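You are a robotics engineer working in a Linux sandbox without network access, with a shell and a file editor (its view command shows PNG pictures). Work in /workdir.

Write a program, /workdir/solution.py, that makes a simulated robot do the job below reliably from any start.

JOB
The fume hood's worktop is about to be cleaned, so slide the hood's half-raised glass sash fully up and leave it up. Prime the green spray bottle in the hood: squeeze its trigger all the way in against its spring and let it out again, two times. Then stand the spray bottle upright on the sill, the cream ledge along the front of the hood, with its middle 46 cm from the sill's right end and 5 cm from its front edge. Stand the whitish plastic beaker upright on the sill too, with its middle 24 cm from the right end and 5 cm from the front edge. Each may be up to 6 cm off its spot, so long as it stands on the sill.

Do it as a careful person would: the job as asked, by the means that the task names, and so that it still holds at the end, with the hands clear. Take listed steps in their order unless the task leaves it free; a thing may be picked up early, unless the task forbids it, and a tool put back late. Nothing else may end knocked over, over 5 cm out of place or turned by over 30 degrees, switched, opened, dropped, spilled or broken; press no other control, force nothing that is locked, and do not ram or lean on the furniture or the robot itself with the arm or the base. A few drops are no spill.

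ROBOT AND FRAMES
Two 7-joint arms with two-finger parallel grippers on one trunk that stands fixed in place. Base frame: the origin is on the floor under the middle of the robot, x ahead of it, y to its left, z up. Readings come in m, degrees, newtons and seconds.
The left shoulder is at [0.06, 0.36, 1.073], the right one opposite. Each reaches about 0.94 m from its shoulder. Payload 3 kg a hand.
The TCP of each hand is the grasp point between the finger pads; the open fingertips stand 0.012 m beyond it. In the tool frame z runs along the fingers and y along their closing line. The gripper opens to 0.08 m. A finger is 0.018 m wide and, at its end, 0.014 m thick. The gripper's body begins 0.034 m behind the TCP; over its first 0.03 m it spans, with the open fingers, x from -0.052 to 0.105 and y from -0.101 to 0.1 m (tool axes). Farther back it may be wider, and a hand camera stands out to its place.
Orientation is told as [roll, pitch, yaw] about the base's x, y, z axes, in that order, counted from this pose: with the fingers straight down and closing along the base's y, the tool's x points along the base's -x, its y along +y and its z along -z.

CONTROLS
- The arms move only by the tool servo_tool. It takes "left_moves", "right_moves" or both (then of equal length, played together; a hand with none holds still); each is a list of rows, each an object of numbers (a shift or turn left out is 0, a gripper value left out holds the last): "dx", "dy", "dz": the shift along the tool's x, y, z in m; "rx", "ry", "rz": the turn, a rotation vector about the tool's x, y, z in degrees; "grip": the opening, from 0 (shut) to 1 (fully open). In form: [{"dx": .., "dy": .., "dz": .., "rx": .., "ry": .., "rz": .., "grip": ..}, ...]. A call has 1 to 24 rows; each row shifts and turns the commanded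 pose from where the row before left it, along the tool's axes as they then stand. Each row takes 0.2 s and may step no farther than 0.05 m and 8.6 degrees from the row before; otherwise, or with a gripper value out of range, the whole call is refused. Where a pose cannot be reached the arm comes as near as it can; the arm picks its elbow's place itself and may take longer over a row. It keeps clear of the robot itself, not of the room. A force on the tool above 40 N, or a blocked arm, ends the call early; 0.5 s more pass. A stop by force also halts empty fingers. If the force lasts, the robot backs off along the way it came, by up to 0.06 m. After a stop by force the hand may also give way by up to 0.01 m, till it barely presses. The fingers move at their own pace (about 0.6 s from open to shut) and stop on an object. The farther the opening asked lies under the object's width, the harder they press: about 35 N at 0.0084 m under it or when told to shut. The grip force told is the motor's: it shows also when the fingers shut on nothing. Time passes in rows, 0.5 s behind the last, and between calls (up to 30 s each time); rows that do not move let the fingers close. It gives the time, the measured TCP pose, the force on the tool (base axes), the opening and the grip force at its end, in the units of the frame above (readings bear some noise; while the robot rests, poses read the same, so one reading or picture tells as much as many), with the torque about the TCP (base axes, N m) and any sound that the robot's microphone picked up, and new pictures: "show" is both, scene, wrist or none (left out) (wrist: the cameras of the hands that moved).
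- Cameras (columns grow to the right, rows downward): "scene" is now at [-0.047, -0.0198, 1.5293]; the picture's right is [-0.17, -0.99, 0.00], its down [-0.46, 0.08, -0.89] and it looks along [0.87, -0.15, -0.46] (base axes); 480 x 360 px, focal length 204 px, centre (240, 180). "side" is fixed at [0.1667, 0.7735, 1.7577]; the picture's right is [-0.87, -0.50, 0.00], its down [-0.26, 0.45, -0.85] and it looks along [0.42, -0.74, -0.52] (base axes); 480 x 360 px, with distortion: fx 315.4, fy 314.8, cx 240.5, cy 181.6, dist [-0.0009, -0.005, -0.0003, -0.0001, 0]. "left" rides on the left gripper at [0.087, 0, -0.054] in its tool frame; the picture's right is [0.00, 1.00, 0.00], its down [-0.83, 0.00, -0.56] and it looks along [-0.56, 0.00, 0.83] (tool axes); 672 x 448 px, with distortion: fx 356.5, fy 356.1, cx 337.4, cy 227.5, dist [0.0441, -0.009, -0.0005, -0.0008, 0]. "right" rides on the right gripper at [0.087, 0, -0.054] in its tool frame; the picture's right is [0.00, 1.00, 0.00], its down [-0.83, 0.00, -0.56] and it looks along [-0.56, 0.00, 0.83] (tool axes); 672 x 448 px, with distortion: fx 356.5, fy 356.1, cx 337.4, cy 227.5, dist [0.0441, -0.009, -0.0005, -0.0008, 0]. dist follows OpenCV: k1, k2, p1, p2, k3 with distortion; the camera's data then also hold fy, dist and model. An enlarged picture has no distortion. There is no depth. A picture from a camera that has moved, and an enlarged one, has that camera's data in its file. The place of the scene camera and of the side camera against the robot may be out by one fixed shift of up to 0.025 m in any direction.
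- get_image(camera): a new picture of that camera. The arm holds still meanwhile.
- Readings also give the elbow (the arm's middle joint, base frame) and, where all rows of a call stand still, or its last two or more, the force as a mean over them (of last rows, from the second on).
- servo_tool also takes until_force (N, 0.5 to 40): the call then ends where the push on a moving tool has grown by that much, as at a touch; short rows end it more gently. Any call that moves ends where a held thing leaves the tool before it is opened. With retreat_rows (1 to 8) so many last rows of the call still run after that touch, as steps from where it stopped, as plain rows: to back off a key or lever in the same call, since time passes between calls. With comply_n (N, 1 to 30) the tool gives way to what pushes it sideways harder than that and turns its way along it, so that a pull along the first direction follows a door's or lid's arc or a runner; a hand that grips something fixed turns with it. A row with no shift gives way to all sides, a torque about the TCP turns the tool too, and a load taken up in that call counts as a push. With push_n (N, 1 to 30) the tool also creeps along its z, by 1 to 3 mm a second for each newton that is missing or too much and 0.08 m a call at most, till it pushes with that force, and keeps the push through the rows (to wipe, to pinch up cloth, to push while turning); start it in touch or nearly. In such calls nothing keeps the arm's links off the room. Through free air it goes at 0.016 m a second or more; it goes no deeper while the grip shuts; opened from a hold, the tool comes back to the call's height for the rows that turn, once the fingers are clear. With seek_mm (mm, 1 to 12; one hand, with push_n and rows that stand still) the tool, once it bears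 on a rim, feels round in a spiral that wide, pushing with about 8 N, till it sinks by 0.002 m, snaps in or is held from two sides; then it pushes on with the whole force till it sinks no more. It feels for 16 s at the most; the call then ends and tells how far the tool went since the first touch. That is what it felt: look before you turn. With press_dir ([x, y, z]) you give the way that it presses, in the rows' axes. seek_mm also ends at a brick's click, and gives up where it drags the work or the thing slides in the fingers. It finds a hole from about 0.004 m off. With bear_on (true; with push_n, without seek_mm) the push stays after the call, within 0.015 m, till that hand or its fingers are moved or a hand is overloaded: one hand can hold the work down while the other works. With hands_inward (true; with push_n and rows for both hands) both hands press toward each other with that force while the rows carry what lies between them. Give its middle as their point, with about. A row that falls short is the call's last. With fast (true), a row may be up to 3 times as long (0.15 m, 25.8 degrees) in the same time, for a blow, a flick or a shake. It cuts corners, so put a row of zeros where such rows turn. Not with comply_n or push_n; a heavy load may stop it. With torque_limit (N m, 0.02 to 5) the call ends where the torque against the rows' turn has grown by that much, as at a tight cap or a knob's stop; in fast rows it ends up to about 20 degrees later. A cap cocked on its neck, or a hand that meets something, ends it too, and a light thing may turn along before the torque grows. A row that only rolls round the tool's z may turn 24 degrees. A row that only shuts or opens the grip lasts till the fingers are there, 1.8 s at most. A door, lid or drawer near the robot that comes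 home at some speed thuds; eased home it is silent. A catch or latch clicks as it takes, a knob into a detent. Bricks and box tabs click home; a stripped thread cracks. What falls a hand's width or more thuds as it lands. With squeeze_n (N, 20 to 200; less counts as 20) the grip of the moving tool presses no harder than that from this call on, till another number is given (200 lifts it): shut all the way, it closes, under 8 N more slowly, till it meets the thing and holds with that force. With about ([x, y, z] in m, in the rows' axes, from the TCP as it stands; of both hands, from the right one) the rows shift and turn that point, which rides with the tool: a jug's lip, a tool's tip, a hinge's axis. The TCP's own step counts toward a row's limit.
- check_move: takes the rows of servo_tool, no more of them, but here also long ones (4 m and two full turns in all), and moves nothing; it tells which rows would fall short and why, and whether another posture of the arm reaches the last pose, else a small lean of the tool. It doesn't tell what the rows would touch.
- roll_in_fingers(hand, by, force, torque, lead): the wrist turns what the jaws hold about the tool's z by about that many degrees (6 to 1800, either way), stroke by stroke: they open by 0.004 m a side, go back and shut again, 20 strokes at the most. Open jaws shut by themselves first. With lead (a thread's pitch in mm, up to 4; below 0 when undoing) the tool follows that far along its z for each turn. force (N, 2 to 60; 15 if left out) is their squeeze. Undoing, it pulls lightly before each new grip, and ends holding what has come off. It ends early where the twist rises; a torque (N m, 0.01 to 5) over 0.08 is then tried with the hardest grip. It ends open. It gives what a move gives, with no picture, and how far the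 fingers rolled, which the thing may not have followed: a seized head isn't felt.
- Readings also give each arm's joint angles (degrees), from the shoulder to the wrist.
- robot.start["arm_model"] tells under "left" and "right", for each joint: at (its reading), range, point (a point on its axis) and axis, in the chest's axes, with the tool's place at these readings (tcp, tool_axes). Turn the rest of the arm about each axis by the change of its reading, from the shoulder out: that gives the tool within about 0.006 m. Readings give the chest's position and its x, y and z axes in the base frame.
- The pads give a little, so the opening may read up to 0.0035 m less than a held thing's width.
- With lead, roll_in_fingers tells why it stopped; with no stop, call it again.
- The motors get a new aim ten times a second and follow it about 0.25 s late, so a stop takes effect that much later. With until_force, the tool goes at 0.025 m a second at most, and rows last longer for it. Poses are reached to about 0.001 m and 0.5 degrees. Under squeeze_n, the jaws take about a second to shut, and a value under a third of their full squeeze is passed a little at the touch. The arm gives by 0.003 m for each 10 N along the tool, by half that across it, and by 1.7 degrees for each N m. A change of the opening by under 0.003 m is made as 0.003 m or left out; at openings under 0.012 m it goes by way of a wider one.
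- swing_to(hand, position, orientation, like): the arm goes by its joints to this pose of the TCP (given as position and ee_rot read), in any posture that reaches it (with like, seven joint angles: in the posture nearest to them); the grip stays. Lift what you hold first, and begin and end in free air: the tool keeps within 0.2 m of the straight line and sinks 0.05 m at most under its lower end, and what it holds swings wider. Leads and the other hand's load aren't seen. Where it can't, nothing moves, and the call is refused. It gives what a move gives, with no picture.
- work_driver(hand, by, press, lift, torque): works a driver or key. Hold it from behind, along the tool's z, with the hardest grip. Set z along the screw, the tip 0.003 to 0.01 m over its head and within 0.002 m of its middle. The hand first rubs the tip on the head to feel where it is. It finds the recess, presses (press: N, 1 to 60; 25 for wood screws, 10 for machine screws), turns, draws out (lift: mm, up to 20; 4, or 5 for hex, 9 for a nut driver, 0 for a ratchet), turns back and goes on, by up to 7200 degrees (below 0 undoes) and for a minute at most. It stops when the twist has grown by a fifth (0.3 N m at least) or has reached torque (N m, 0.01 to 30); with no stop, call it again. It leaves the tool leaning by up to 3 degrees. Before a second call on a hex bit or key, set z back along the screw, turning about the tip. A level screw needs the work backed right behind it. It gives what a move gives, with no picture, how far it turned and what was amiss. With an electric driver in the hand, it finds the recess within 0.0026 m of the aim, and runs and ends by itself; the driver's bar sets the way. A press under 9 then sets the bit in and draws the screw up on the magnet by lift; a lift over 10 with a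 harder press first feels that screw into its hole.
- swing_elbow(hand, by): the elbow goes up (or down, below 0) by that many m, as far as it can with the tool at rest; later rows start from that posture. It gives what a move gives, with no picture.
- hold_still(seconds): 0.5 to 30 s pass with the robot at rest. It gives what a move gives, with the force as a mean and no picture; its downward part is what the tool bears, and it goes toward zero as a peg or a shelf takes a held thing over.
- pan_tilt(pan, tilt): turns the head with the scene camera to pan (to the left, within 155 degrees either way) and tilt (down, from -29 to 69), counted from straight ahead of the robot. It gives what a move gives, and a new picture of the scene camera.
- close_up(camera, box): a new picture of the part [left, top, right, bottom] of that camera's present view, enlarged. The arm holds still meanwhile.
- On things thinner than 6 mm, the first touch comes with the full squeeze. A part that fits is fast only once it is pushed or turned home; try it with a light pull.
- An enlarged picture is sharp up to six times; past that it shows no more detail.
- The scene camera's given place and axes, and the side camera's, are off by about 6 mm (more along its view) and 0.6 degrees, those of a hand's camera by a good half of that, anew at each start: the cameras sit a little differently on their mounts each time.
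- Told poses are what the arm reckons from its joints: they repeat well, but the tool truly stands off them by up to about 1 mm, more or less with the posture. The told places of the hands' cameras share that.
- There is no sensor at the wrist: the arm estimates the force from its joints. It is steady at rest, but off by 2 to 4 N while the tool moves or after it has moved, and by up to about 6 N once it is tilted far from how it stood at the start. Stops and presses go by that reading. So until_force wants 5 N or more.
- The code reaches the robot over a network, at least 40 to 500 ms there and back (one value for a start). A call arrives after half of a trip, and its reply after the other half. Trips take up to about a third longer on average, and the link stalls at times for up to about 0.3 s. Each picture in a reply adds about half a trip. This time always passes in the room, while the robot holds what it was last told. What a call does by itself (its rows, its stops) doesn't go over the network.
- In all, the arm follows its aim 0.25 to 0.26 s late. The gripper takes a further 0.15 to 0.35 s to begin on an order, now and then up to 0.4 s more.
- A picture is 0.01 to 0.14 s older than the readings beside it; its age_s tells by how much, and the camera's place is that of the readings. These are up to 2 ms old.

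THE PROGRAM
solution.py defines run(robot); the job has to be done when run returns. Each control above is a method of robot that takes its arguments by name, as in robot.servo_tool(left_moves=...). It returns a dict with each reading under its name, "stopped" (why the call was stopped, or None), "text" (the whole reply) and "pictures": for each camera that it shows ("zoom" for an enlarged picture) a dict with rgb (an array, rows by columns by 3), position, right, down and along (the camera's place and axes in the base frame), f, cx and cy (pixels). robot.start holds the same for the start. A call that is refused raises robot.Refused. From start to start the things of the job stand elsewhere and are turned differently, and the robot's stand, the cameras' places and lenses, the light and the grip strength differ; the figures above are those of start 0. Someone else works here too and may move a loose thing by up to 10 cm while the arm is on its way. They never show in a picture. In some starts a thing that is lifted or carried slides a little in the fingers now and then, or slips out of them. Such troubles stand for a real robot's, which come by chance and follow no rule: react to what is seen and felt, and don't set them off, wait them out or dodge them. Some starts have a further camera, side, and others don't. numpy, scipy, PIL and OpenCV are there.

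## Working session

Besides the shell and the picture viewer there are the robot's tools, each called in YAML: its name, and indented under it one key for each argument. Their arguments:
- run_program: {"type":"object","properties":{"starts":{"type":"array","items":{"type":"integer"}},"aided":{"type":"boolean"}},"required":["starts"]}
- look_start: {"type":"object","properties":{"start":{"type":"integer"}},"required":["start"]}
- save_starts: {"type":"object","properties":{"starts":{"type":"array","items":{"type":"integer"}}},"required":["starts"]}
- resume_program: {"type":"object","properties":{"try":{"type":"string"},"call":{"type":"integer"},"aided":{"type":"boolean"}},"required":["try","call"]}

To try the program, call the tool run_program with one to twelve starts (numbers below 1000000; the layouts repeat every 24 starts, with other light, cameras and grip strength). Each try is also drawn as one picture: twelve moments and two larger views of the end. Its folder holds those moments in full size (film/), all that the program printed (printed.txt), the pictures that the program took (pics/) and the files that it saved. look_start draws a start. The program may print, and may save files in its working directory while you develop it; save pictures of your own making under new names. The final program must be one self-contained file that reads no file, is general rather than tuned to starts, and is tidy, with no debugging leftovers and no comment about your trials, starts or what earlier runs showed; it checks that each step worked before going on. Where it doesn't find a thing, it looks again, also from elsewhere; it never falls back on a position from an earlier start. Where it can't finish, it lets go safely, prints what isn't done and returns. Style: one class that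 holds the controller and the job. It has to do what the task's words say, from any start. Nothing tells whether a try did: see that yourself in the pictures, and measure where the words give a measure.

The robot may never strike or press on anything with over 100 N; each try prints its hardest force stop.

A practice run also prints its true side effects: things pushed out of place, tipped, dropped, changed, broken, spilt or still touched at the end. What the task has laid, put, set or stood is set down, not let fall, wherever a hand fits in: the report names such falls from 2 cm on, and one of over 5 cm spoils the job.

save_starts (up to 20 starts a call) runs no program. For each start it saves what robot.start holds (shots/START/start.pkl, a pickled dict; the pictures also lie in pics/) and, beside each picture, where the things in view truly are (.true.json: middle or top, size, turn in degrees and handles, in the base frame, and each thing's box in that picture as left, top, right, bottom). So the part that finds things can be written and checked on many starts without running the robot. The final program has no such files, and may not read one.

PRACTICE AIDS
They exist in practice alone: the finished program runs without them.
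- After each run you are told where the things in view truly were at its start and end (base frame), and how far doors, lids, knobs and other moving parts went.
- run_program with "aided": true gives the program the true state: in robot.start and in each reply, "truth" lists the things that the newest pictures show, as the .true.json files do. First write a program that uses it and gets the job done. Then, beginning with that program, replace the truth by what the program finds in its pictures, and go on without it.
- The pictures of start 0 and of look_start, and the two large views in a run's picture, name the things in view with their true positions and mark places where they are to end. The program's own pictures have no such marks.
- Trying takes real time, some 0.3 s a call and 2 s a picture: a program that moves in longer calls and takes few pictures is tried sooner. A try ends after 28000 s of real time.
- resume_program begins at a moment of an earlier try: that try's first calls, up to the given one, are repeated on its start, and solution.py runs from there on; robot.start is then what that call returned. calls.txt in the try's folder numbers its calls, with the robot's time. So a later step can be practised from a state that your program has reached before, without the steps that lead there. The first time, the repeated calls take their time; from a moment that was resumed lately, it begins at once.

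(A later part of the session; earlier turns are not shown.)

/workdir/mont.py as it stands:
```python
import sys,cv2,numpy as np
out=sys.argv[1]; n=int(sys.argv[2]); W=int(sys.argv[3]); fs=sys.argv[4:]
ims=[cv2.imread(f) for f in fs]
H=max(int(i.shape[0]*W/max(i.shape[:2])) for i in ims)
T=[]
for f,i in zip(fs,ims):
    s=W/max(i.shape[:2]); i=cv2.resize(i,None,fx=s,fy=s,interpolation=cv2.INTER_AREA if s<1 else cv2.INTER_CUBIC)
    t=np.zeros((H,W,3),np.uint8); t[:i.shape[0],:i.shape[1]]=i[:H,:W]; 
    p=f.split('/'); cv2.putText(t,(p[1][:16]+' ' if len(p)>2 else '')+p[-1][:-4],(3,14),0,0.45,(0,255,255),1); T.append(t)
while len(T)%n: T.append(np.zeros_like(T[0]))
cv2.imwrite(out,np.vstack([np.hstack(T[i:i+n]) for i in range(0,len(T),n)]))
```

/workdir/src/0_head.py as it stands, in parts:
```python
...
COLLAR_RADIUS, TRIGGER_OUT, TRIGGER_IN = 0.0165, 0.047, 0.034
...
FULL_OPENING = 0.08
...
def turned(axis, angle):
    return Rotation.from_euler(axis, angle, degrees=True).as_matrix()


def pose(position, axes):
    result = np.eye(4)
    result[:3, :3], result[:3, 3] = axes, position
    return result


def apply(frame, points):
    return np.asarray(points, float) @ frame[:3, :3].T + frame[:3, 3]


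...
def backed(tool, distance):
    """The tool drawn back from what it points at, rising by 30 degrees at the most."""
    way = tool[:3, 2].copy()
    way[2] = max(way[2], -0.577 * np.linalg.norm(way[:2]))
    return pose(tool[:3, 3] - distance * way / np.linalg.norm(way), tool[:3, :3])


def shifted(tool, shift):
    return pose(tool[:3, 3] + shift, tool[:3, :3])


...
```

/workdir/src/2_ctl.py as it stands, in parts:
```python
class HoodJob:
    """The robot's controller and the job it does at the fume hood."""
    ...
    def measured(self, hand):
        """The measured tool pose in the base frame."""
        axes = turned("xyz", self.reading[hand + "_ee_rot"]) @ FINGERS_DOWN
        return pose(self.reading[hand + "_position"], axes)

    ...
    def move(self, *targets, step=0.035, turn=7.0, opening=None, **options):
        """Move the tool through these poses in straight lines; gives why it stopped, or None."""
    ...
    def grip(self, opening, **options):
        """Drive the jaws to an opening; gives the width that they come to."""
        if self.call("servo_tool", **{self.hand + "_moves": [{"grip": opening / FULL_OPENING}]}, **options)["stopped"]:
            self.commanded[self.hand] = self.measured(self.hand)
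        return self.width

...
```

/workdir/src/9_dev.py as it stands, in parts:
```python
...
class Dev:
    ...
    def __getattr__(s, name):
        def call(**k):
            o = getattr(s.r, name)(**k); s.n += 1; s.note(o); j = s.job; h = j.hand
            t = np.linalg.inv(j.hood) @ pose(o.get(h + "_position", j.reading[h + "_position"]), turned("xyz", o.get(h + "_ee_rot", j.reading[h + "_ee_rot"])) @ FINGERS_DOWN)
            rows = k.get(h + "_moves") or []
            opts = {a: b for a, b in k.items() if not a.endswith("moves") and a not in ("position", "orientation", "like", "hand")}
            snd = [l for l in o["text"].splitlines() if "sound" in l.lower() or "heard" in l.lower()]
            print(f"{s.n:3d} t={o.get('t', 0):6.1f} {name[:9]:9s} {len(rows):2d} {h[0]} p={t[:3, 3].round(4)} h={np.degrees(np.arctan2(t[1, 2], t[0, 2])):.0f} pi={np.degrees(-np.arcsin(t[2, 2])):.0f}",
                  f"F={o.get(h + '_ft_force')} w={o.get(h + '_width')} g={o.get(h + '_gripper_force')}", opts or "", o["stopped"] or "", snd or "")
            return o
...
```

```bash
cd /workdir; for s in 0 22; do echo == $s; sed "s/\['heard.*//; s/F=None w=None g=None {'camera': 'right'}//; s/| beaker.*//; s/; the commanded.*//" runs/007_start$s/printed.txt | cut -c1-210 | sed -n '1,62p' | grep -v get_image; done; ls runs/007_start0 runs/007_start0/pics | tr '\n' ' '
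```

```text
== 0
  1 t=   2.3 servo_too  8 l p=[-0.4345  0.6808  1.4998] h=-90 pi=90 F=[-0.5, -1.7, 0.6] w=0.08 g=0.1   
  2 t=   6.0 swing_to   0 r p=[-0.0953  0.1839  1.2677] h=-0 pi=0 F=[2.8, 1.4, 0.5] w=0.08 g=0.1   
  3 t=   7.2 servo_too  1 r p=[-0.0953  0.1837  1.2676] h=-0 pi=0 F=[2.0, 1.3, 0.6] w=0.0449 g=0.0   
  4 t=   8.4 servo_too  3 r p=[-0.0096  0.1835  1.266 ] h=-0 pi=0 F=[1.5, 0.7, 1.3] w=0.0449 g=0.0   
  5 t=  10.1 servo_too  1 r p=[0.0153 0.1838 1.2664] h=-0 pi=0 F=[1.6, -0.6, 1.7] w=0.0449 g=0.1 {'until_force': 10}  
  6 t=  11.8 servo_too  1 r p=[0.0153 0.1838 1.2668] h=-0 pi=0 F=[1.6, -0.2, 3.3] w=0.0069 g=34.9   
  7 t=  12.8 servo_too  2 r p=[0.0153 0.1838 1.2723] h=-0 pi=0 F=[0.5, -1.2, -11.6] w=0.0069 g=35.2   
  8 t=  17.2 servo_too 19 r p=[0.0154 0.1837 1.372 ] h=-0 pi=0 F=[-0.7, -0.7, -11.4] w=0.0069 g=35.3 {'until_force': 14}  
  9 t=  21.8 servo_too 20 r p=[0.0154 0.1839 1.467 ] h=-0 pi=0 F=[-4.5, -4.7, -21.2] w=0.0069 g=35.1 {'until_force': 14}  
 10 t=  22.9 servo_too 19 r p=[0.0154 0.1839 1.467 ] h=-0 pi=1 F=[-0.5, -3.2, -13.0] w=0.0069 g=34.8 {'until_force': 14} stopped in row 3 (right hand): the force on the tool passed its limit at 47 N (the readin
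 11 t=  24.1 servo_too 21 r p=[0.0154 0.1839 1.467 ] h=-0 pi=1 F=[3.1, -0.7, -11.4] w=0.0069 g=35.1 {'until_force': 14} stopped in row 3 (right hand): the force on the tool changed by as much as was asked
 12 t=  25.3 servo_too  1 r p=[0.0148 0.1845 1.4676] h=-0 pi=1 F=[2.5, 0.6, 2.0] w=0.0449 g=0.0   
 13 t=  26.5 servo_too  3 r p=[-0.0555  0.1856  1.4672] h=-0 pi=0 F=[3.4, 0.3, 1.5] w=0.0449 g=0.1   
      PIC sash | bottle [0.1774 0.1303 0.896 ] n=-171 tilt=0 
 15 t=  29.9 servo_too 12 r p=[-0.0854  0.2204  1.1545] h=-5 pi=17 F=[0.8, 1.7, 1.8] w=0.08 g=0.2   
      PIC find1 | bottle [0.1774 0.1303 0.896 ] n=-171 tilt=0 
 17 t=  31.9 servo_too  4 r p=[-0.0429  0.3304  1.0959] h=-35 pi=6 F=[1.3, 1.8, 0.7] w=0.08 g=0.0   
 18 t=  32.7 servo_too  1 r p=[-0.0462  0.3309  1.0963] h=-35 pi=7 F=[1.7, 1.2, -0.2] w=0.08 g=0.0   
      PIC find bottle | bottle [0.1774 0.1303 0.896 ] n=-171 tilt=0 
 20 t=  36.0 servo_too  6 r p=[0.0975 0.1966 1.0342] h=-40 pi=-0 F=[2.0, 0.8, 0.8] w=0.0601 g=0.1   
      PIC glance bottle | bottle [0.1774 0.1303 0.896 ] n=-171 tilt=0 
 22 t=  37.8 servo_too  5 r p=[0.1585 0.1465 1.0348] h=-40 pi=0 F=[2.0, 1.9, 1.2] w=0.0601 g=0.1   
 23 t=  39.4 servo_too  5 r p=[0.1736 0.1328 1.0348] h=-40 pi=0 F=[1.9, 2.2, 0.4] w=0.0601 g=0.0 {'until_force': 8}  
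 24 t=  41.1 servo_too  1 r p=[0.1737 0.133  1.0351] h=-40 pi=0 F=[2.8, 2.9, 1.1] w=0.0336 g=35.2 {'squeeze_n': 200}  
 25 t=  44.1 servo_too 12 r p=[0.1405 0.125  1.0462] h=0 pi=0 F=[2.8, 1.0, -4.6] w=0.0336 g=35.5   
 26 t=  46.5 servo_too  9 r p=[0.1411 0.1248 1.0351] h=0 pi=-0 F=[3.2, 1.3, -1.8] w=0.0336 g=35.0 {'until_force': 6} stopped in row 9 (right hand): the force on the tool changed by as much as was asked
 27 t=  47.7 servo_too  1 r p=[0.1411 0.1247 1.0353] h=0 pi=-0 F=[2.9, 0.8, 1.5] w=0.0605 g=0.0   
 28 t=  49.3 servo_too  5 r p=[0.06   0.125  1.0347] h=0 pi=-0 F=[2.1, 0.6, 0.3] w=0.0605 g=0.1   
      PIC find bottle | bottle [0.1446 0.1244 0.896 ] n=-131 tilt=0 
 30 t=  51.8 servo_too  6 r p=[0.057  0.1798 1.0651] h=-41 pi=3 F=[1.6, 1.3, 0.7] w=0.08 g=0.0   
      PIC glance bottle | bottle [0.1446 0.1244 0.896 ] n=-131 tilt=0 
 32 t=  53.6 servo_too  5 r p=[0.1175 0.1275 1.0604] h=-41 pi=3 F=[0.7, 0.9, 1.0] w=0.08 g=0.0   
 33 t=  55.0 servo_too  4 r p=[0.1328 0.1139 1.0585] h=-41 pi=3 F=[1.9, 1.3, 1.0] w=0.08 g=0.0 {'until_force': 8}  
 34 t=  56.4 servo_too  1 r p=[0.1327 0.1139 1.059 ] h=-41 pi=3 F=[1.8, 1.0, 1.2] w=0.0699 g=0.1 {'squeeze_n': 200}  
 35 t=  58.5 servo_too  2 r p=[0.1367 0.1192 1.0592] h=-41 pi=3 F=[2.5, 2.2, 0.2] w=0.05 g=34.0   
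 36 t=  59.2 servo_too  1 r p=[0.1367 0.1191 1.0592] h=-41 pi=3 F=[2.7, 2.2, 0.2] w=0.05 g=34.6   
 37 t=  60.8 servo_too  2 r p=[0.1324 0.1141 1.0592] h=-41 pi=3 F=[0.9, 0.6, 0.2] w=0.08 g=0.1   
 38 t=  61.6 servo_too  1 r p=[0.1324 0.1142 1.0592] h=-41 pi=3 F=[0.8, 0.5, 0.5] w=0.08 g=0.8   
 39 t=  62.6 servo_too  1 r p=[0.1322 0.114  1.0594] h=-41 pi=3 F=[1.0, 0.5, 0.6] w=0.0701 g=0.4 {'squeeze_n': 200}  
 40 t=  64.2 servo_too  2 r p=[0.1366 0.1191 1.0595] h=-41 pi=3 F=[1.5, 0.4, -0.3] w=0.0487 g=35.0   
 41 t=  65.0 servo_too  1 r p=[0.1366 0.1191 1.0595] h=-41 pi=3 F=[1.2, 0.3, -0.2] w=0.0487 g=34.5   
 42 t=  66.0 servo_too  2 r p=[0.1329 0.1145 1.0592] h=-41 pi=3 F=[2.0, 0.4, 0.4] w=0.08 g=0.3   
 43 t=  66.8 servo_too  1 r p=[0.1328 0.1143 1.059 ] h=-41 pi=3 F=[2.2, 0.6, 0.2] w=0.08 g=0.1   
 44 t=  68.4 servo_too  5 r p=[0.0721 0.166  1.0633] h=-41 pi=3 F=[2.5, 0.2, -2.6] w=0.0798 g=0.0   
      PIC find bottle | bottle [0.0969 0.1591 0.89  ] n=-134 tilt=24 
 46 t=  71.0 servo_too  3 r p=[0.0229 0.2329 1.0297] h=-44 pi=0 F=[5.1, 1.4, -1.8] w=0.0598 g=14.4   
      PIC glance bottle | bottle [0.0673 0.2216 0.89  ] n=-129 tilt=47 
      PIC find bottle | bottle [0.0673 0.2216 0.89  ] n=-129 tilt=47 
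 49 t=  73.7 servo_too  2 r p=[0.0235 0.2326 1.0279] h=-44 pi=-0 F=[5.3, 1.4, -1.6] w=0.0596 g=15.1  stopped in row 1 (right hand): the held thing left the tool
Stopped because the right hand did not get where it should: stopped in row 1 (right hand): the held thing left the tool
cpu 5.206847677
== 22
  1 t=   1.2 servo_too  3 l p=[-0.8108  0.7983  1.5   ] h=-0 pi=90 F=[1.0, -1.0, 0.9] w=0.0801 g=0.0   
  2 t=   5.0 swing_to   0 r p=[-0.0655  0.185   1.2666] h=0 pi=0 F=[-3.4, 2.7, -3.5] w=0.0801 g=0.1   
  3 t=   6.2 servo_too  1 r p=[-0.0655  0.185   1.2668] h=0 pi=0 F=[-3.4, 2.7, -3.6] w=0.0451 g=0.0   
  4 t=   7.2 servo_too  2 r p=[-0.0101  0.1852  1.2678] h=0 pi=0 F=[-2.3, 3.2, -3.7] w=0.0451 g=0.1   
  5 t=   8.8 servo_too  1 r p=[0.0154 0.1856 1.2674] h=0 pi=0 F=[-1.6, 4.0, -4.4] w=0.0451 g=0.1 {'until_force': 10}  
  6 t=  11.0 servo_too  1 r p=[0.0152 0.1856 1.266 ] h=0 pi=0 F=[-3.1, 5.0, -10.2] w=0.007 g=20.4   
  7 t=  12.0 servo_too  2 r p=[0.0154 0.1856 1.2778] h=0 pi=0 F=[-3.0, 3.5, -17.0] w=0.007 g=20.8   
  8 t=  16.6 servo_too 20 r p=[0.0157 0.1855 1.3797] h=0 pi=0 F=[-3.6, 1.8, -17.6] w=0.007 g=21.1 {'until_force': 14}  
  9 t=  21.2 servo_too 21 r p=[0.0157 0.1857 1.4658] h=0 pi=1 F=[-1.4, 2.7, -19.0] w=0.007 g=21.1 {'until_force': 14} stopped in row 20 (right hand): the force on the tool changed by as much as was asked
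 10 t=  22.4 servo_too 21 r p=[0.0157 0.1857 1.4658] h=0 pi=1 F=[-1.0, 1.6, -18.4] w=0.007 g=20.5 {'until_force': 14} stopped in row 3 (right hand): the force on the tool changed by as much as was asked
 11 t=  24.3 servo_too  1 r p=[0.0154 0.1863 1.4652] h=0 pi=1 F=[-3.7, 2.7, -4.5] w=0.0451 g=0.3   
 12 t=  25.7 servo_too  3 r p=[-0.0546  0.1859  1.4647] h=0 pi=1 F=[-3.3, 2.5, -3.9] w=0.0451 g=0.0   
      PIC sash | bottle [0.1708 0.1042 0.896 ] n=-7 tilt=0 
 14 t=  29.1 servo_too 12 r p=[-0.0576  0.2166  1.1917] h=-5 pi=27 F=[-3.2, 2.2, -1.7] w=0.0801 g=0.1   
      PIC find1 | bottle [0.1708 0.1042 0.896 ] n=-7 tilt=0 
 16 t=  31.1 servo_too  5 r p=[-0.0467  0.3296  1.0956] h=-35 pi=7 F=[-1.6, 1.5, -2.0] w=0.0801 g=0.1   
      PIC find bottle | bottle [0.1708 0.1042 0.896 ] n=-7 tilt=0 
 18 t=  35.2 servo_too  7 r p=[0.1041 0.1819 1.0341] h=-50 pi=-0 F=[-0.1, 2.2, -3.4] w=0.0599 g=0.1   
      PIC glance bottle | bottle [0.1708 0.1042 0.896 ] n=-7 tilt=0 
 20 t=  37.0 servo_too  5 r p=[0.1553 0.1214 1.035 ] h=-50 pi=-0 F=[0.2, 2.3, -3.5] w=0.0599 g=0.1   
 21 t=  38.6 servo_too  5 r p=[0.1683 0.1062 1.0344] h=-50 pi=-0 F=[0.5, 1.9, -3.6] w=0.0599 g=0.0 {'until_force': 8}  
 22 t=  40.3 servo_too  1 r p=[0.1682 0.1057 1.0346] h=-50 pi=-0 F=[-0.3, 2.2, -3.6] w=0.033 g=21.0 {'squeeze_n': 200}  
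 23 t=  43.3 servo_too 12 r p=[0.1414 0.1244 1.0461] h=-10 pi=-0 F=[-3.1, 0.9, -8.5] w=0.0328 g=20.4   
 24 t=  45.7 servo_too  9 r p=[0.141  0.1243 1.0351] h=-10 pi=-0 F=[-2.2, 2.7, -7.5] w=0.0328 g=20.6 {'until_force': 6} stopped in row 9 (right hand): the force on the tool changed by as much as was asked
 25 t=  46.7 servo_too  1 r p=[0.1412 0.1254 1.0351] h=-10 pi=0 F=[-2.3, 2.7, -4.5] w=0.0599 g=0.0   
 26 t=  48.3 servo_too  5 r p=[0.0625 0.1385 1.035 ] h=-10 pi=-0 F=[-2.0, 2.0, -3.1] w=0.0599 g=0.0   
      PIC find bottle | bottle [0.1444 0.1234 0.896 ] n=32 tilt=0 
 28 t=  50.6 servo_too  7 r p=[0.0985 0.2155 1.0644] h=-55 pi=3 F=[0.7, 0.4, -3.3] w=0.0798 g=0.0   
      PIC glance bottle | bottle [0.1444 0.1234 0.896 ] n=32 tilt=0 
 30 t=  52.4 servo_too  5 r p=[0.1445 0.1501 1.0603] h=-55 pi=3 F=[0.6, 3.0, -2.7] w=0.0798 g=0.2   
 31 t=  53.8 servo_too  4 r p=[0.1569 0.1334 1.0594] h=-55 pi=3 F=[0.3, 2.2, -3.5] w=0.0798 g=0.1 {'until_force': 8}  
 32 t=  55.0 servo_too  1 r p=[0.1569 0.1332 1.0594] h=-55 pi=3 F=[0.2, 2.2, -3.6] w=0.0697 g=0.0 {'squeeze_n': 200}  
 33 t=  57.0 servo_too  2 r p=[0.1511 0.1298 1.0589] h=-55 pi=3 F=[0.5, 2.2, -3.1] w=0.0518 g=20.9   
 34 t=  57.8 servo_too  1 r p=[0.1511 0.1298 1.0588] h=-55 pi=3 F=[0.4, 2.2, -3.2] w=0.0518 g=20.2   
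 35 t=  58.8 servo_too  2 r p=[0.1558 0.1333 1.0589] h=-55 pi=3 F=[-1.1, 2.3, -3.2] w=0.0798 g=0.1   
 36 t=  59.6 servo_too  1 r p=[0.156  0.1332 1.0588] h=-55 pi=3 F=[-1.1, 2.3, -3.4] w=0.0798 g=0.1   
 37 t=  60.6 servo_too  1 r p=[0.1562 0.1334 1.0587] h=-55 pi=3 F=[-0.4, 2.0, -3.5] w=0.07 g=0.1 {'squeeze_n': 200}  
 38 t=  63.0 servo_too  2 r p=[0.1511 0.1296 1.0593] h=-55 pi=3 F=[0.4, 2.8, -4.0] w=0.0504 g=19.9   
 39 t=  63.8 servo_too  1 r p=[0.1512 0.1296 1.0594] h=-55 pi=3 F=[0.4, 2.8, -4.0] w=0.0504 g=20.4   
 40 t=  66.1 servo_too  2 r p=[0.1566 0.1339 1.0591] h=-55 pi=3 F=[0.5, 1.7, -3.4] w=0.0801 g=0.0   
 41 t=  66.9 servo_too  1 r p=[0.1565 0.134  1.059 ] h=-55 pi=3 F=[0.5, 1.6, -3.1] w=0.0801 g=0.1   
 42 t=  68.5 servo_too  5 r p=[0.1104 0.1986 1.0625] h=-55 pi=3 F=[0.4, 0.7, -5.4] w=0.0801 g=0.1   
      PIC find bottle | bottle [0.1189 0.1645 0.893 ] n=31 tilt=19 
 44 t=  71.6 servo_too  3 r p=[0.0384 0.2299 1.0308] h=-39 pi=0 F=[0.4, -2.3, -4.1] w=0.0622 g=4.7   
      PIC glance bottle | bottle [0.0736 0.1855 0.896 ] n=52 tilt=43 
      PIC find bottle | bottle [0.0743 0.1862 0.896 ] n=52 tilt=43 
 47 t=  74.8 servo_too  2 r p=[-0.0003  0.2593  1.0345] h=-44 pi=-0 F=[-0.2, 1.1, -3.4] w=0.0622 g=4.4   
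      PIC glance bottle | bottle [0.0353 0.2096 0.914 ] n=51 tilt=50 
      PIC find bottle | bottle [0.0353 0.2096 0.914 ] n=51 tilt=50 
 50 t=  77.5 servo_too  3 r p=[-0.0185  0.2988  1.0519] h=-60 pi=-0 F=[0.1, 1.4, -4.9] w=0.0622 g=4.8   
runs/007_start0: calls.txt film film.png log_014.pkl log_016.pkl log_019.pkl log_021.pkl log_029.pkl log_031.pkl log_045.pkl log_047.pkl log_048.pkl pics printed.txt solution.py  runs/007_start0/pics: 000_left.json 000_left.png 000_right.json 000_right.png 000_scene.json 000_scene.png 000_side.json 000_side.png 018_right.json 018_right.png 021_right.json 021_right.png 024_right.json 024_right.png 027_right.json 027_right.png 037_right.json 037_right.png 040_right.json 040_right.png 056_right.json 056_right.png 059_right.json 059_right.png 060_right.json 060_right.png 
```

```bash
cd /workdir; ls -la --time-style=full-iso runs/007_start*/printed.txt runs/007_start*/solution.py | cut -c30-; python3 mont.py tmp/m.png 2 672 runs/007_start0/pics/040_right.png runs/007_start0/pics/056_right.png $(ls runs/007_start22/pics/*_right.png | sed -n '7,8p'); ls runs/007_start0/film
```

```text
8 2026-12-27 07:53:33.082911367 +0000 runs/007_start0/printed.txt
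3 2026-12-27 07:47:15.442406590 +0000 runs/007_start0/solution.py
9 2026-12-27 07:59:40.838924041 +0000 runs/007_start1/printed.txt
3 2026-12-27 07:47:14.307775180 +0000 runs/007_start1/solution.py
7 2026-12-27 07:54:39.207746583 +0000 runs/007_start10/printed.txt
3 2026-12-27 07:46:13.588863805 +0000 runs/007_start10/solution.py
4 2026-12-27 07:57:42.676682409 +0000 runs/007_start2/printed.txt
3 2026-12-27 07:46:11.984751478 +0000 runs/007_start2/solution.py
1 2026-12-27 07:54:07.610912557 +0000 runs/007_start22/printed.txt
3 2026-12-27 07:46:13.490323138 +0000 runs/007_start22/solution.py
9 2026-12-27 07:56:08.366916718 +0000 runs/007_start5/printed.txt
3 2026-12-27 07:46:12.605812963 +0000 runs/007_start5/solution.py
00_0s.png
01_6s.png
02_12s.png
03_23s.png
04_30s.png
05_36s.png
06_41s.png
07_47s.png
08_52s.png
09_64s.png
10_71s.png
11_74s.png
```

View /workdir/tmp/m.png

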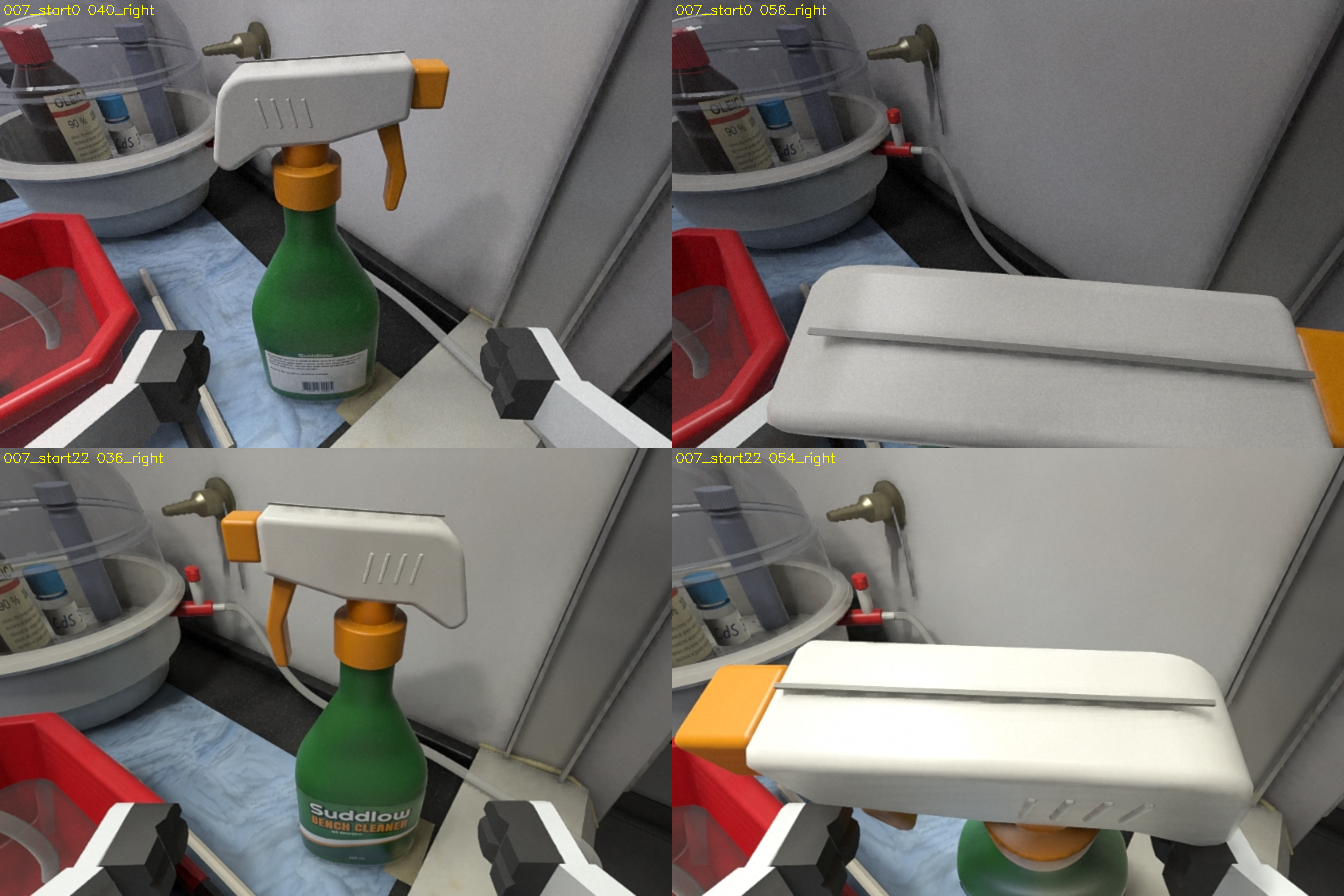

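```bash
cd /workdir; cut -c1-150 runs/007_start0/calls.txt | sed -n '28,62p'
```

```text
28 49.3 s servo_tool
29 49.6 s get_image
30 51.8 s servo_tool
31 51.9 s get_image
32 53.6 s servo_tool
33 55.0 s servo_tool
34 56.4 s servo_tool
35 58.5 s servo_tool
36 59.2 s servo_tool
37 60.8 s servo_tool
38 61.6 s servo_tool
39 62.6 s servo_tool
40 64.2 s servo_tool
41 65.0 s servo_tool
42 66.0 s servo_tool
43 66.8 s servo_tool
44 68.4 s servo_tool
45 68.5 s get_image
46 71.0 s servo_tool
47 71.1 s get_image
48 71.2 s get_image
49 73.7 s servo_tool
```

```bash
cd /workdir; cat > src/x1.py <<'E'

def state(d, j, tag, wrist=True):
    if wrist: j.call("get_image", camera="right")
    else: j.call("get_image", camera="side")
    b = d.truth_db["bench cleaner bottle"]; t = d.truth_db.get("bench cleaner bottle trigger", {})
    Hi = np.linalg.inv(j.hood); Ti = np.linalg.inv(j.measured("right"))
    print("   >>", tag, "centre", apply(Hi, b["centre"]).round(4), "yaw", b["yaw"], "tilt", b["tilt"], b["foot_top_z"], "trig", t.get("now"), "axis", t.get("axis"),
          "pivot in tool", apply(Ti, t["pivot"]).round(4) if t else None, "handle in tool", apply(Ti, t["handles"][0]).round(4) if t else None)

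def run(robot):
    np.set_printoptions(suppress=True)
    d = Dev(robot); j = d.job = HoodJob(d)
    j.hood = pose((0.705, -0.26, 0), np.eye(3))
    j.things["bottle"] = pose((0.1446, 0.1244, 0.896), turned("z", -131))
    hold = j.tool
    state(d, j, "start")
    toward_nozzle = hold[:3, 1] * np.sign(hold[:3, 1] @ j.things["bottle"][:3, 0])
    home = shifted(hold, -toward_nozzle * (TRIGGER_OUT - TRIGGER_IN) / 2)
    free = COLLAR_RADIUS + TRIGGER_OUT
    for k in range(2):
        j.grip(free + 0.006, squeeze_n=200); state(d, j, "near")
        j.move(home, step=0.0035, opening=0); j.grip(0); state(d, j, "pressed")
        j.move(hold, step=0.0035, opening=FULL_OPENING); j.grip(FULL_OPENING); state(d, j, "open")
    for b in (0.005, 0.01, 0.015, 0.025):
        j.move(backed(hold, b), step=0.005); state(d, j, f"back {b}")
E
cat src/0_head.py src/2_ctl.py src/3_stub.py src/4_job.py src/9_dev.py src/x1.py > solution.py; sed -i 's/, snd or "")/)/' src/9_dev.py solution.py; python3 -c "import solution"
```

```text
(no output)
```

resume_program:
  try: "007_start0"
  call: 33
  aided: true

```text
start 0: the program ran to its end; ended at 71 s after 25 calls; force stops 1, the hardest at 47 N; side effects: spray trigger is still touched; picture: runs/008_start0/film.png
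truly, at the start (base frame, m): hood sash middle [0.76, 0.25, 1.601], slid to 0.24 (shut 0.0, open 0.4); bench cleaner bottle middle [0.874, -0.131, 1.009], turned 9.0 degrees; bench cleaner bottle trigger middle [0.843, -0.135, 1.077], turned to -0.0 degrees (shut 0.0, open 20.0); hood sill top [0.764, 0.15, 0.918], turned -90.0 degrees; plastic beaker middle [0.834, 0.058, 0.945], turned -90.0 degrees; hood light switch middle [0.691, -0.323, 1.403], turned to 8.0 degrees (shut -8.0, open 8.0)
truly, at the end (base frame, m): hood sash middle [0.76, 0.25, 1.801], slid to 0.44 (shut 0.0, open 0.4); bench cleaner bottle middle [0.823, -0.141, 1.011], turned 48.0 degrees; bench cleaner bottle trigger middle [0.799, -0.155, 1.08], turned to -0.0 degrees (shut 0.0, open 20.0); hood sill top [0.764, 0.15, 0.918], turned -90.0 degrees; plastic beaker middle [0.834, 0.058, 0.945], turned -90.0 degrees; red marker middle [0.897, -0.045, 0.903], turned -92.0 degrees; white stirring rod middle [0.947, -0.063, 0.9], turned -93.0 degrees; desiccator tube middle [0.802, -0.213, 0.848]; mantle socket switch middle [0.691, -0.31, 0.959], turned to 2.7 degrees (shut -8.0, open 8.0); mantle cord middle [0.767, -0.018, 0.85]; red cooling bath middle [0.962, 0.043, 0.947], turned -90.0 degrees; water pump middle [0.957, 0.061, 0.946], turned -90.0 degrees; nitrogen knob middle [0.665, -0.328, 1.177], turned to 0.0 degrees (shut 0.0, open 180.0); mantle plug middle [0.689, -0.343, 0.944], turned -90.0 degrees; desiccator stopcock middle [1.087, -0.207, 1.021], turned to 0.0 degrees (shut 0.0, open 90.0); water feed hose middle [0.885, 0.186, 0.997]
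truly, parts that move: hood sash slides from 0 (shut) to 400 (open) mm: 240 at the start, 240 to 440 on the way, 440 at the end; bench cleaner bottle trigger turns from 0 (shut) to 20 (open) degrees: -0 at the start, -0 to 20 on the way, -0 at the end; hood light switch turns from -8 (shut) to 8 (open) degrees: 8 at the start, 8 to 8 on the way, 8 at the end; nitrogen knob turns from 0 (shut) to 180 (open) degrees: 0 at the start, 0 to 0 on the way, 0 at the end; hood fan switch turns from -8 (shut) to 8 (open) degrees: 8 at the start, 8 to 8 on the way, 8 at the end; mantle socket switch turns from -8 (shut) to 8 (open) degrees: -3.3 at the start, -11 to 12.4 on the way, 2.7 at the end; side clamp screw turns from 0 (shut) to 180 (open) degrees: 0 at the start, 0 to 0 on the way, 0 at the end; side clamp slides from -143 (shut) to 352 (open) mm: -0 at the start, -0 to -0 on the way, -0 at the end
.0595] h=-41 pi=3 F=[1.4, 0.5, 0.1] w=0.0493 g=34.6  
 13 t=  64.9 servo_too  1 r p=[0.1367 0.1187 1.0595] h=-41 pi=3 F=[1.5, 0.5, -0.4] w=0.0493 g=34.6  
 14 t=   0.0 get_image  0 r p=[0.1367 0.1187 1.0595] h=-41 pi=3 F=None w=None g=None {'camera': 'right'} 
   >> pressed centre [0.133 0.113 1.012] yaw 49.0 tilt 6 [0.895, 1.129] trig 20.0 axis [0.75, -0.66, -0.01] pivot in tool [ 0.0457  0.0229 -0.0004] handle in tool [0.0157 0.0273 0.0008]
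 15 t=  66.1 servo_too  2 r p=[0.1324 0.1143 1.0591] h=-41 pi=3 F=[2.7, 0.4, -1.1] w=0.08 g=0.1  
 16 t=  66.9 servo_too  1 r p=[0.1324 0.114  1.0592] h=-41 pi=3 F=[2.5, 0.3, -1.0] w=0.08 g=0.1  
 17 t=   0.0 get_image  0 r p=[0.1324 0.114  1.0592] h=-41 pi=3 F=None w=None g=None {'camera': 'right'} 
   >> open centre [0.13  0.109 1.011] yaw 49.0 tilt 3 [0.896, 1.126] trig -0.0 axis [0.75, -0.66, -0.01] pivot in tool [ 0.0439  0.0273 -0.0005] handle in tool [0.0159 0.0394 0.001 ]
 18 t=  67.8 servo_too  1 r p=[0.1284 0.1175 1.0594] h=-41 pi=3 F=[3.4, 0.3, -1.4] w=0.08 g=0.0  
 19 t=   0.0 get_image  0 r p=[0.1284 0.1175 1.0594] h=-41 pi=3 F=None w=None g=None {'camera': 'right'} 
   >> back 0.005 centre [0.127 0.111 1.011] yaw 49.0 tilt 3 [0.895, 1.126] trig -0.0 axis [0.75, -0.66, 0.02] pivot in tool [ 0.0437  0.0269 -0.0009] handle in tool [0.0158 0.0398 0.0013]
 20 t=  68.8 servo_too  1 r p=[0.1246 0.1214 1.0594] h=-41 pi=3 F=[2.4, -0.1, -1.3] w=0.08 g=0.0  
 21 t=   0.0 get_image  0 r p=[0.1246 0.1214 1.0594] h=-41 pi=3 F=None w=None g=None {'camera': 'right'} 
   >> back 0.01 centre [0.125 0.113 1.011] yaw 49.0 tilt 4 [0.895, 1.127] trig -0.0 axis [0.75, -0.66, 0.05] pivot in tool [ 0.0436  0.0277 -0.0019] handle in tool [0.0167 0.0398 0.001 ]
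 22 t=  70.0 servo_too  2 r p=[0.1213 0.1236 1.0601] h=-41 pi=3 F=[2.6, 0.3, -1.1] w=0.08 g=0.0  
 23 t=   0.0 get_image  0 r p=[0.1213 0.1236 1.0601] h=-41 pi=3 F=None w=None g=None {'camera': 'right'} 
   >> back 0.015 centre [0.123 0.114 1.011] yaw 48.0 tilt 5 [0.895, 1.127] trig -0.0 axis [0.74, -0.66, 0.07] pivot in tool [ 0.0429  0.0268 -0.0021] handle in tool [0.0151 0.0398 0.0015]
 24 t=  71.1 servo_too  2 r p=[0.1139 0.1308 1.0603] h=-41 pi=3 F=[3.3, 0.3, -0.1] w=0.08 g=0.0  
 25 t=   0.0 get_image  0 r p=[0.1139 0.1308 1.0603] h=-41 pi=3 F=None w=None g=None {'camera': 'right'} 
   >> back 0.025 centre [0.118 0.119 1.011] yaw 48.0 tilt 8 [0.894, 1.129] trig -0.0 axis [0.74, -0.66, 0.12] pivot in tool [ 0.0426  0.0267 -0.0031] handle in tool [0.0159 0.0397 0.0019]
```

```bash
cd /workdir; grep -v get_image runs/008_start0/printed.txt | cut -c1-220 | head -22; python3 mont.py tmp/m.png 3 500 $(ls runs/008_start0/pics/*_right.png | tail -11 | head -9)
```

```text
   >> start centre [0.139 0.118 1.009] yaw 49.0 tilt 0 [0.896, 1.121] trig -0.0 axis [0.76, -0.66, 0.0] pivot in tool [0.0407 0.0194 0.0001] handle in tool [0.0127 0.03   0.0016]
  2 t=  56.5 servo_too  1 r p=[0.1328 0.1143 1.0589] h=-41 pi=3 F=[1.7, 1.0, 1.3] w=0.0699 g=0.1 {'squeeze_n': 200} 
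   >> near centre [0.139 0.118 1.009] yaw 49.0 tilt 0 [0.896, 1.121] trig -0.0 axis [0.76, -0.66, 0.0] pivot in tool [0.0402 0.0194 0.0002] handle in tool [0.0122 0.03   0.0018]
  4 t=  58.4 servo_too  2 r p=[0.1364 0.1188 1.0591] h=-41 pi=3 F=[2.5, 1.4, 0.2] w=0.0504 g=34.2  
  5 t=  59.2 servo_too  1 r p=[0.1364 0.1189 1.0591] h=-41 pi=3 F=[2.6, 1.2, 0.2] w=0.0504 g=34.8  
   >> pressed centre [0.137 0.116 1.011] yaw 49.0 tilt 3 [0.896, 1.125] trig 20.0 axis [0.75, -0.66, 0.0] pivot in tool [ 0.0431  0.0242 -0.0003] handle in tool [0.0132 0.0265 0.002 ]
  7 t=  60.4 servo_too  2 r p=[0.1329 0.1141 1.0591] h=-41 pi=3 F=[1.0, 0.9, -0.6] w=0.08 g=0.1  
  8 t=  61.2 servo_too  1 r p=[0.1329 0.1141 1.0592] h=-41 pi=3 F=[1.2, 1.3, -0.1] w=0.08 g=0.0  
   >> open centre [0.133 0.111 1.009] yaw 49.0 tilt 0 [0.896, 1.121] trig -0.0 axis [0.75, -0.66, 0.0] pivot in tool [ 0.0408  0.0292 -0.0005] handle in tool [0.0128 0.0398 0.0009]
 10 t=  62.4 servo_too  1 r p=[0.1327 0.1139 1.0593] h=-41 pi=3 F=[0.8, 0.6, 0.4] w=0.0701 g=0.4 {'squeeze_n': 200} 
   >> near centre [0.135 0.114 1.01 ] yaw 49.0 tilt 1 [0.896, 1.123] trig -0.0 axis [0.75, -0.66, 0.0] pivot in tool [ 0.0417  0.0233 -0.0001] handle in tool [0.0137 0.0345 0.0006]
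 12 t=  64.1 servo_too  2 r p=[0.1367 0.1187 1.0595] h=-41 pi=3 F=[1.4, 0.5, 0.1] w=0.0493 g=34.6  
 13 t=  64.9 servo_too  1 r p=[0.1367 0.1187 1.0595] h=-41 pi=3 F=[1.5, 0.5, -0.4] w=0.0493 g=34.6  
   >> pressed centre [0.133 0.113 1.012] yaw 49.0 tilt 6 [0.895, 1.129] trig 20.0 axis [0.75, -0.66, -0.01] pivot in tool [ 0.0457  0.0229 -0.0004] handle in tool [0.0157 0.0273 0.0008]
 15 t=  66.1 servo_too  2 r p=[0.1324 0.1143 1.0591] h=-41 pi=3 F=[2.7, 0.4, -1.1] w=0.08 g=0.1  
 16 t=  66.9 servo_too  1 r p=[0.1324 0.114  1.0592] h=-41 pi=3 F=[2.5, 0.3, -1.0] w=0.08 g=0.1  
   >> open centre [0.13  0.109 1.011] yaw 49.0 tilt 3 [0.896, 1.126] trig -0.0 axis [0.75, -0.66, -0.01] pivot in tool [ 0.0439  0.0273 -0.0005] handle in tool [0.0159 0.0394 0.001 ]
 18 t=  67.8 servo_too  1 r p=[0.1284 0.1175 1.0594] h=-41 pi=3 F=[3.4, 0.3, -1.4] w=0.08 g=0.0  
   >> back 0.005 centre [0.127 0.111 1.011] yaw 49.0 tilt 3 [0.895, 1.126] trig -0.0 axis [0.75, -0.66, 0.02] pivot in tool [ 0.0437  0.0269 -0.0009] handle in tool [0.0158 0.0398 0.0013]
 20 t=  68.8 servo_too  1 r p=[0.1246 0.1214 1.0594] h=-41 pi=3 F=[2.4, -0.1, -1.3] w=0.08 g=0.0  
   >> back 0.01 centre [0.125 0.113 1.011] yaw 49.0 tilt 4 [0.895, 1.127] trig -0.0 axis [0.75, -0.66, 0.05] pivot in tool [ 0.0436  0.0277 -0.0019] handle in tool [0.0167 0.0398 0.001 ]
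 22 t=  70.0 servo_too  2 r p=[0.1213 0.1236 1.0601] h=-41 pi=3 F=[2.6, 0.3, -1.1] w=0.08 g=0.0  
```

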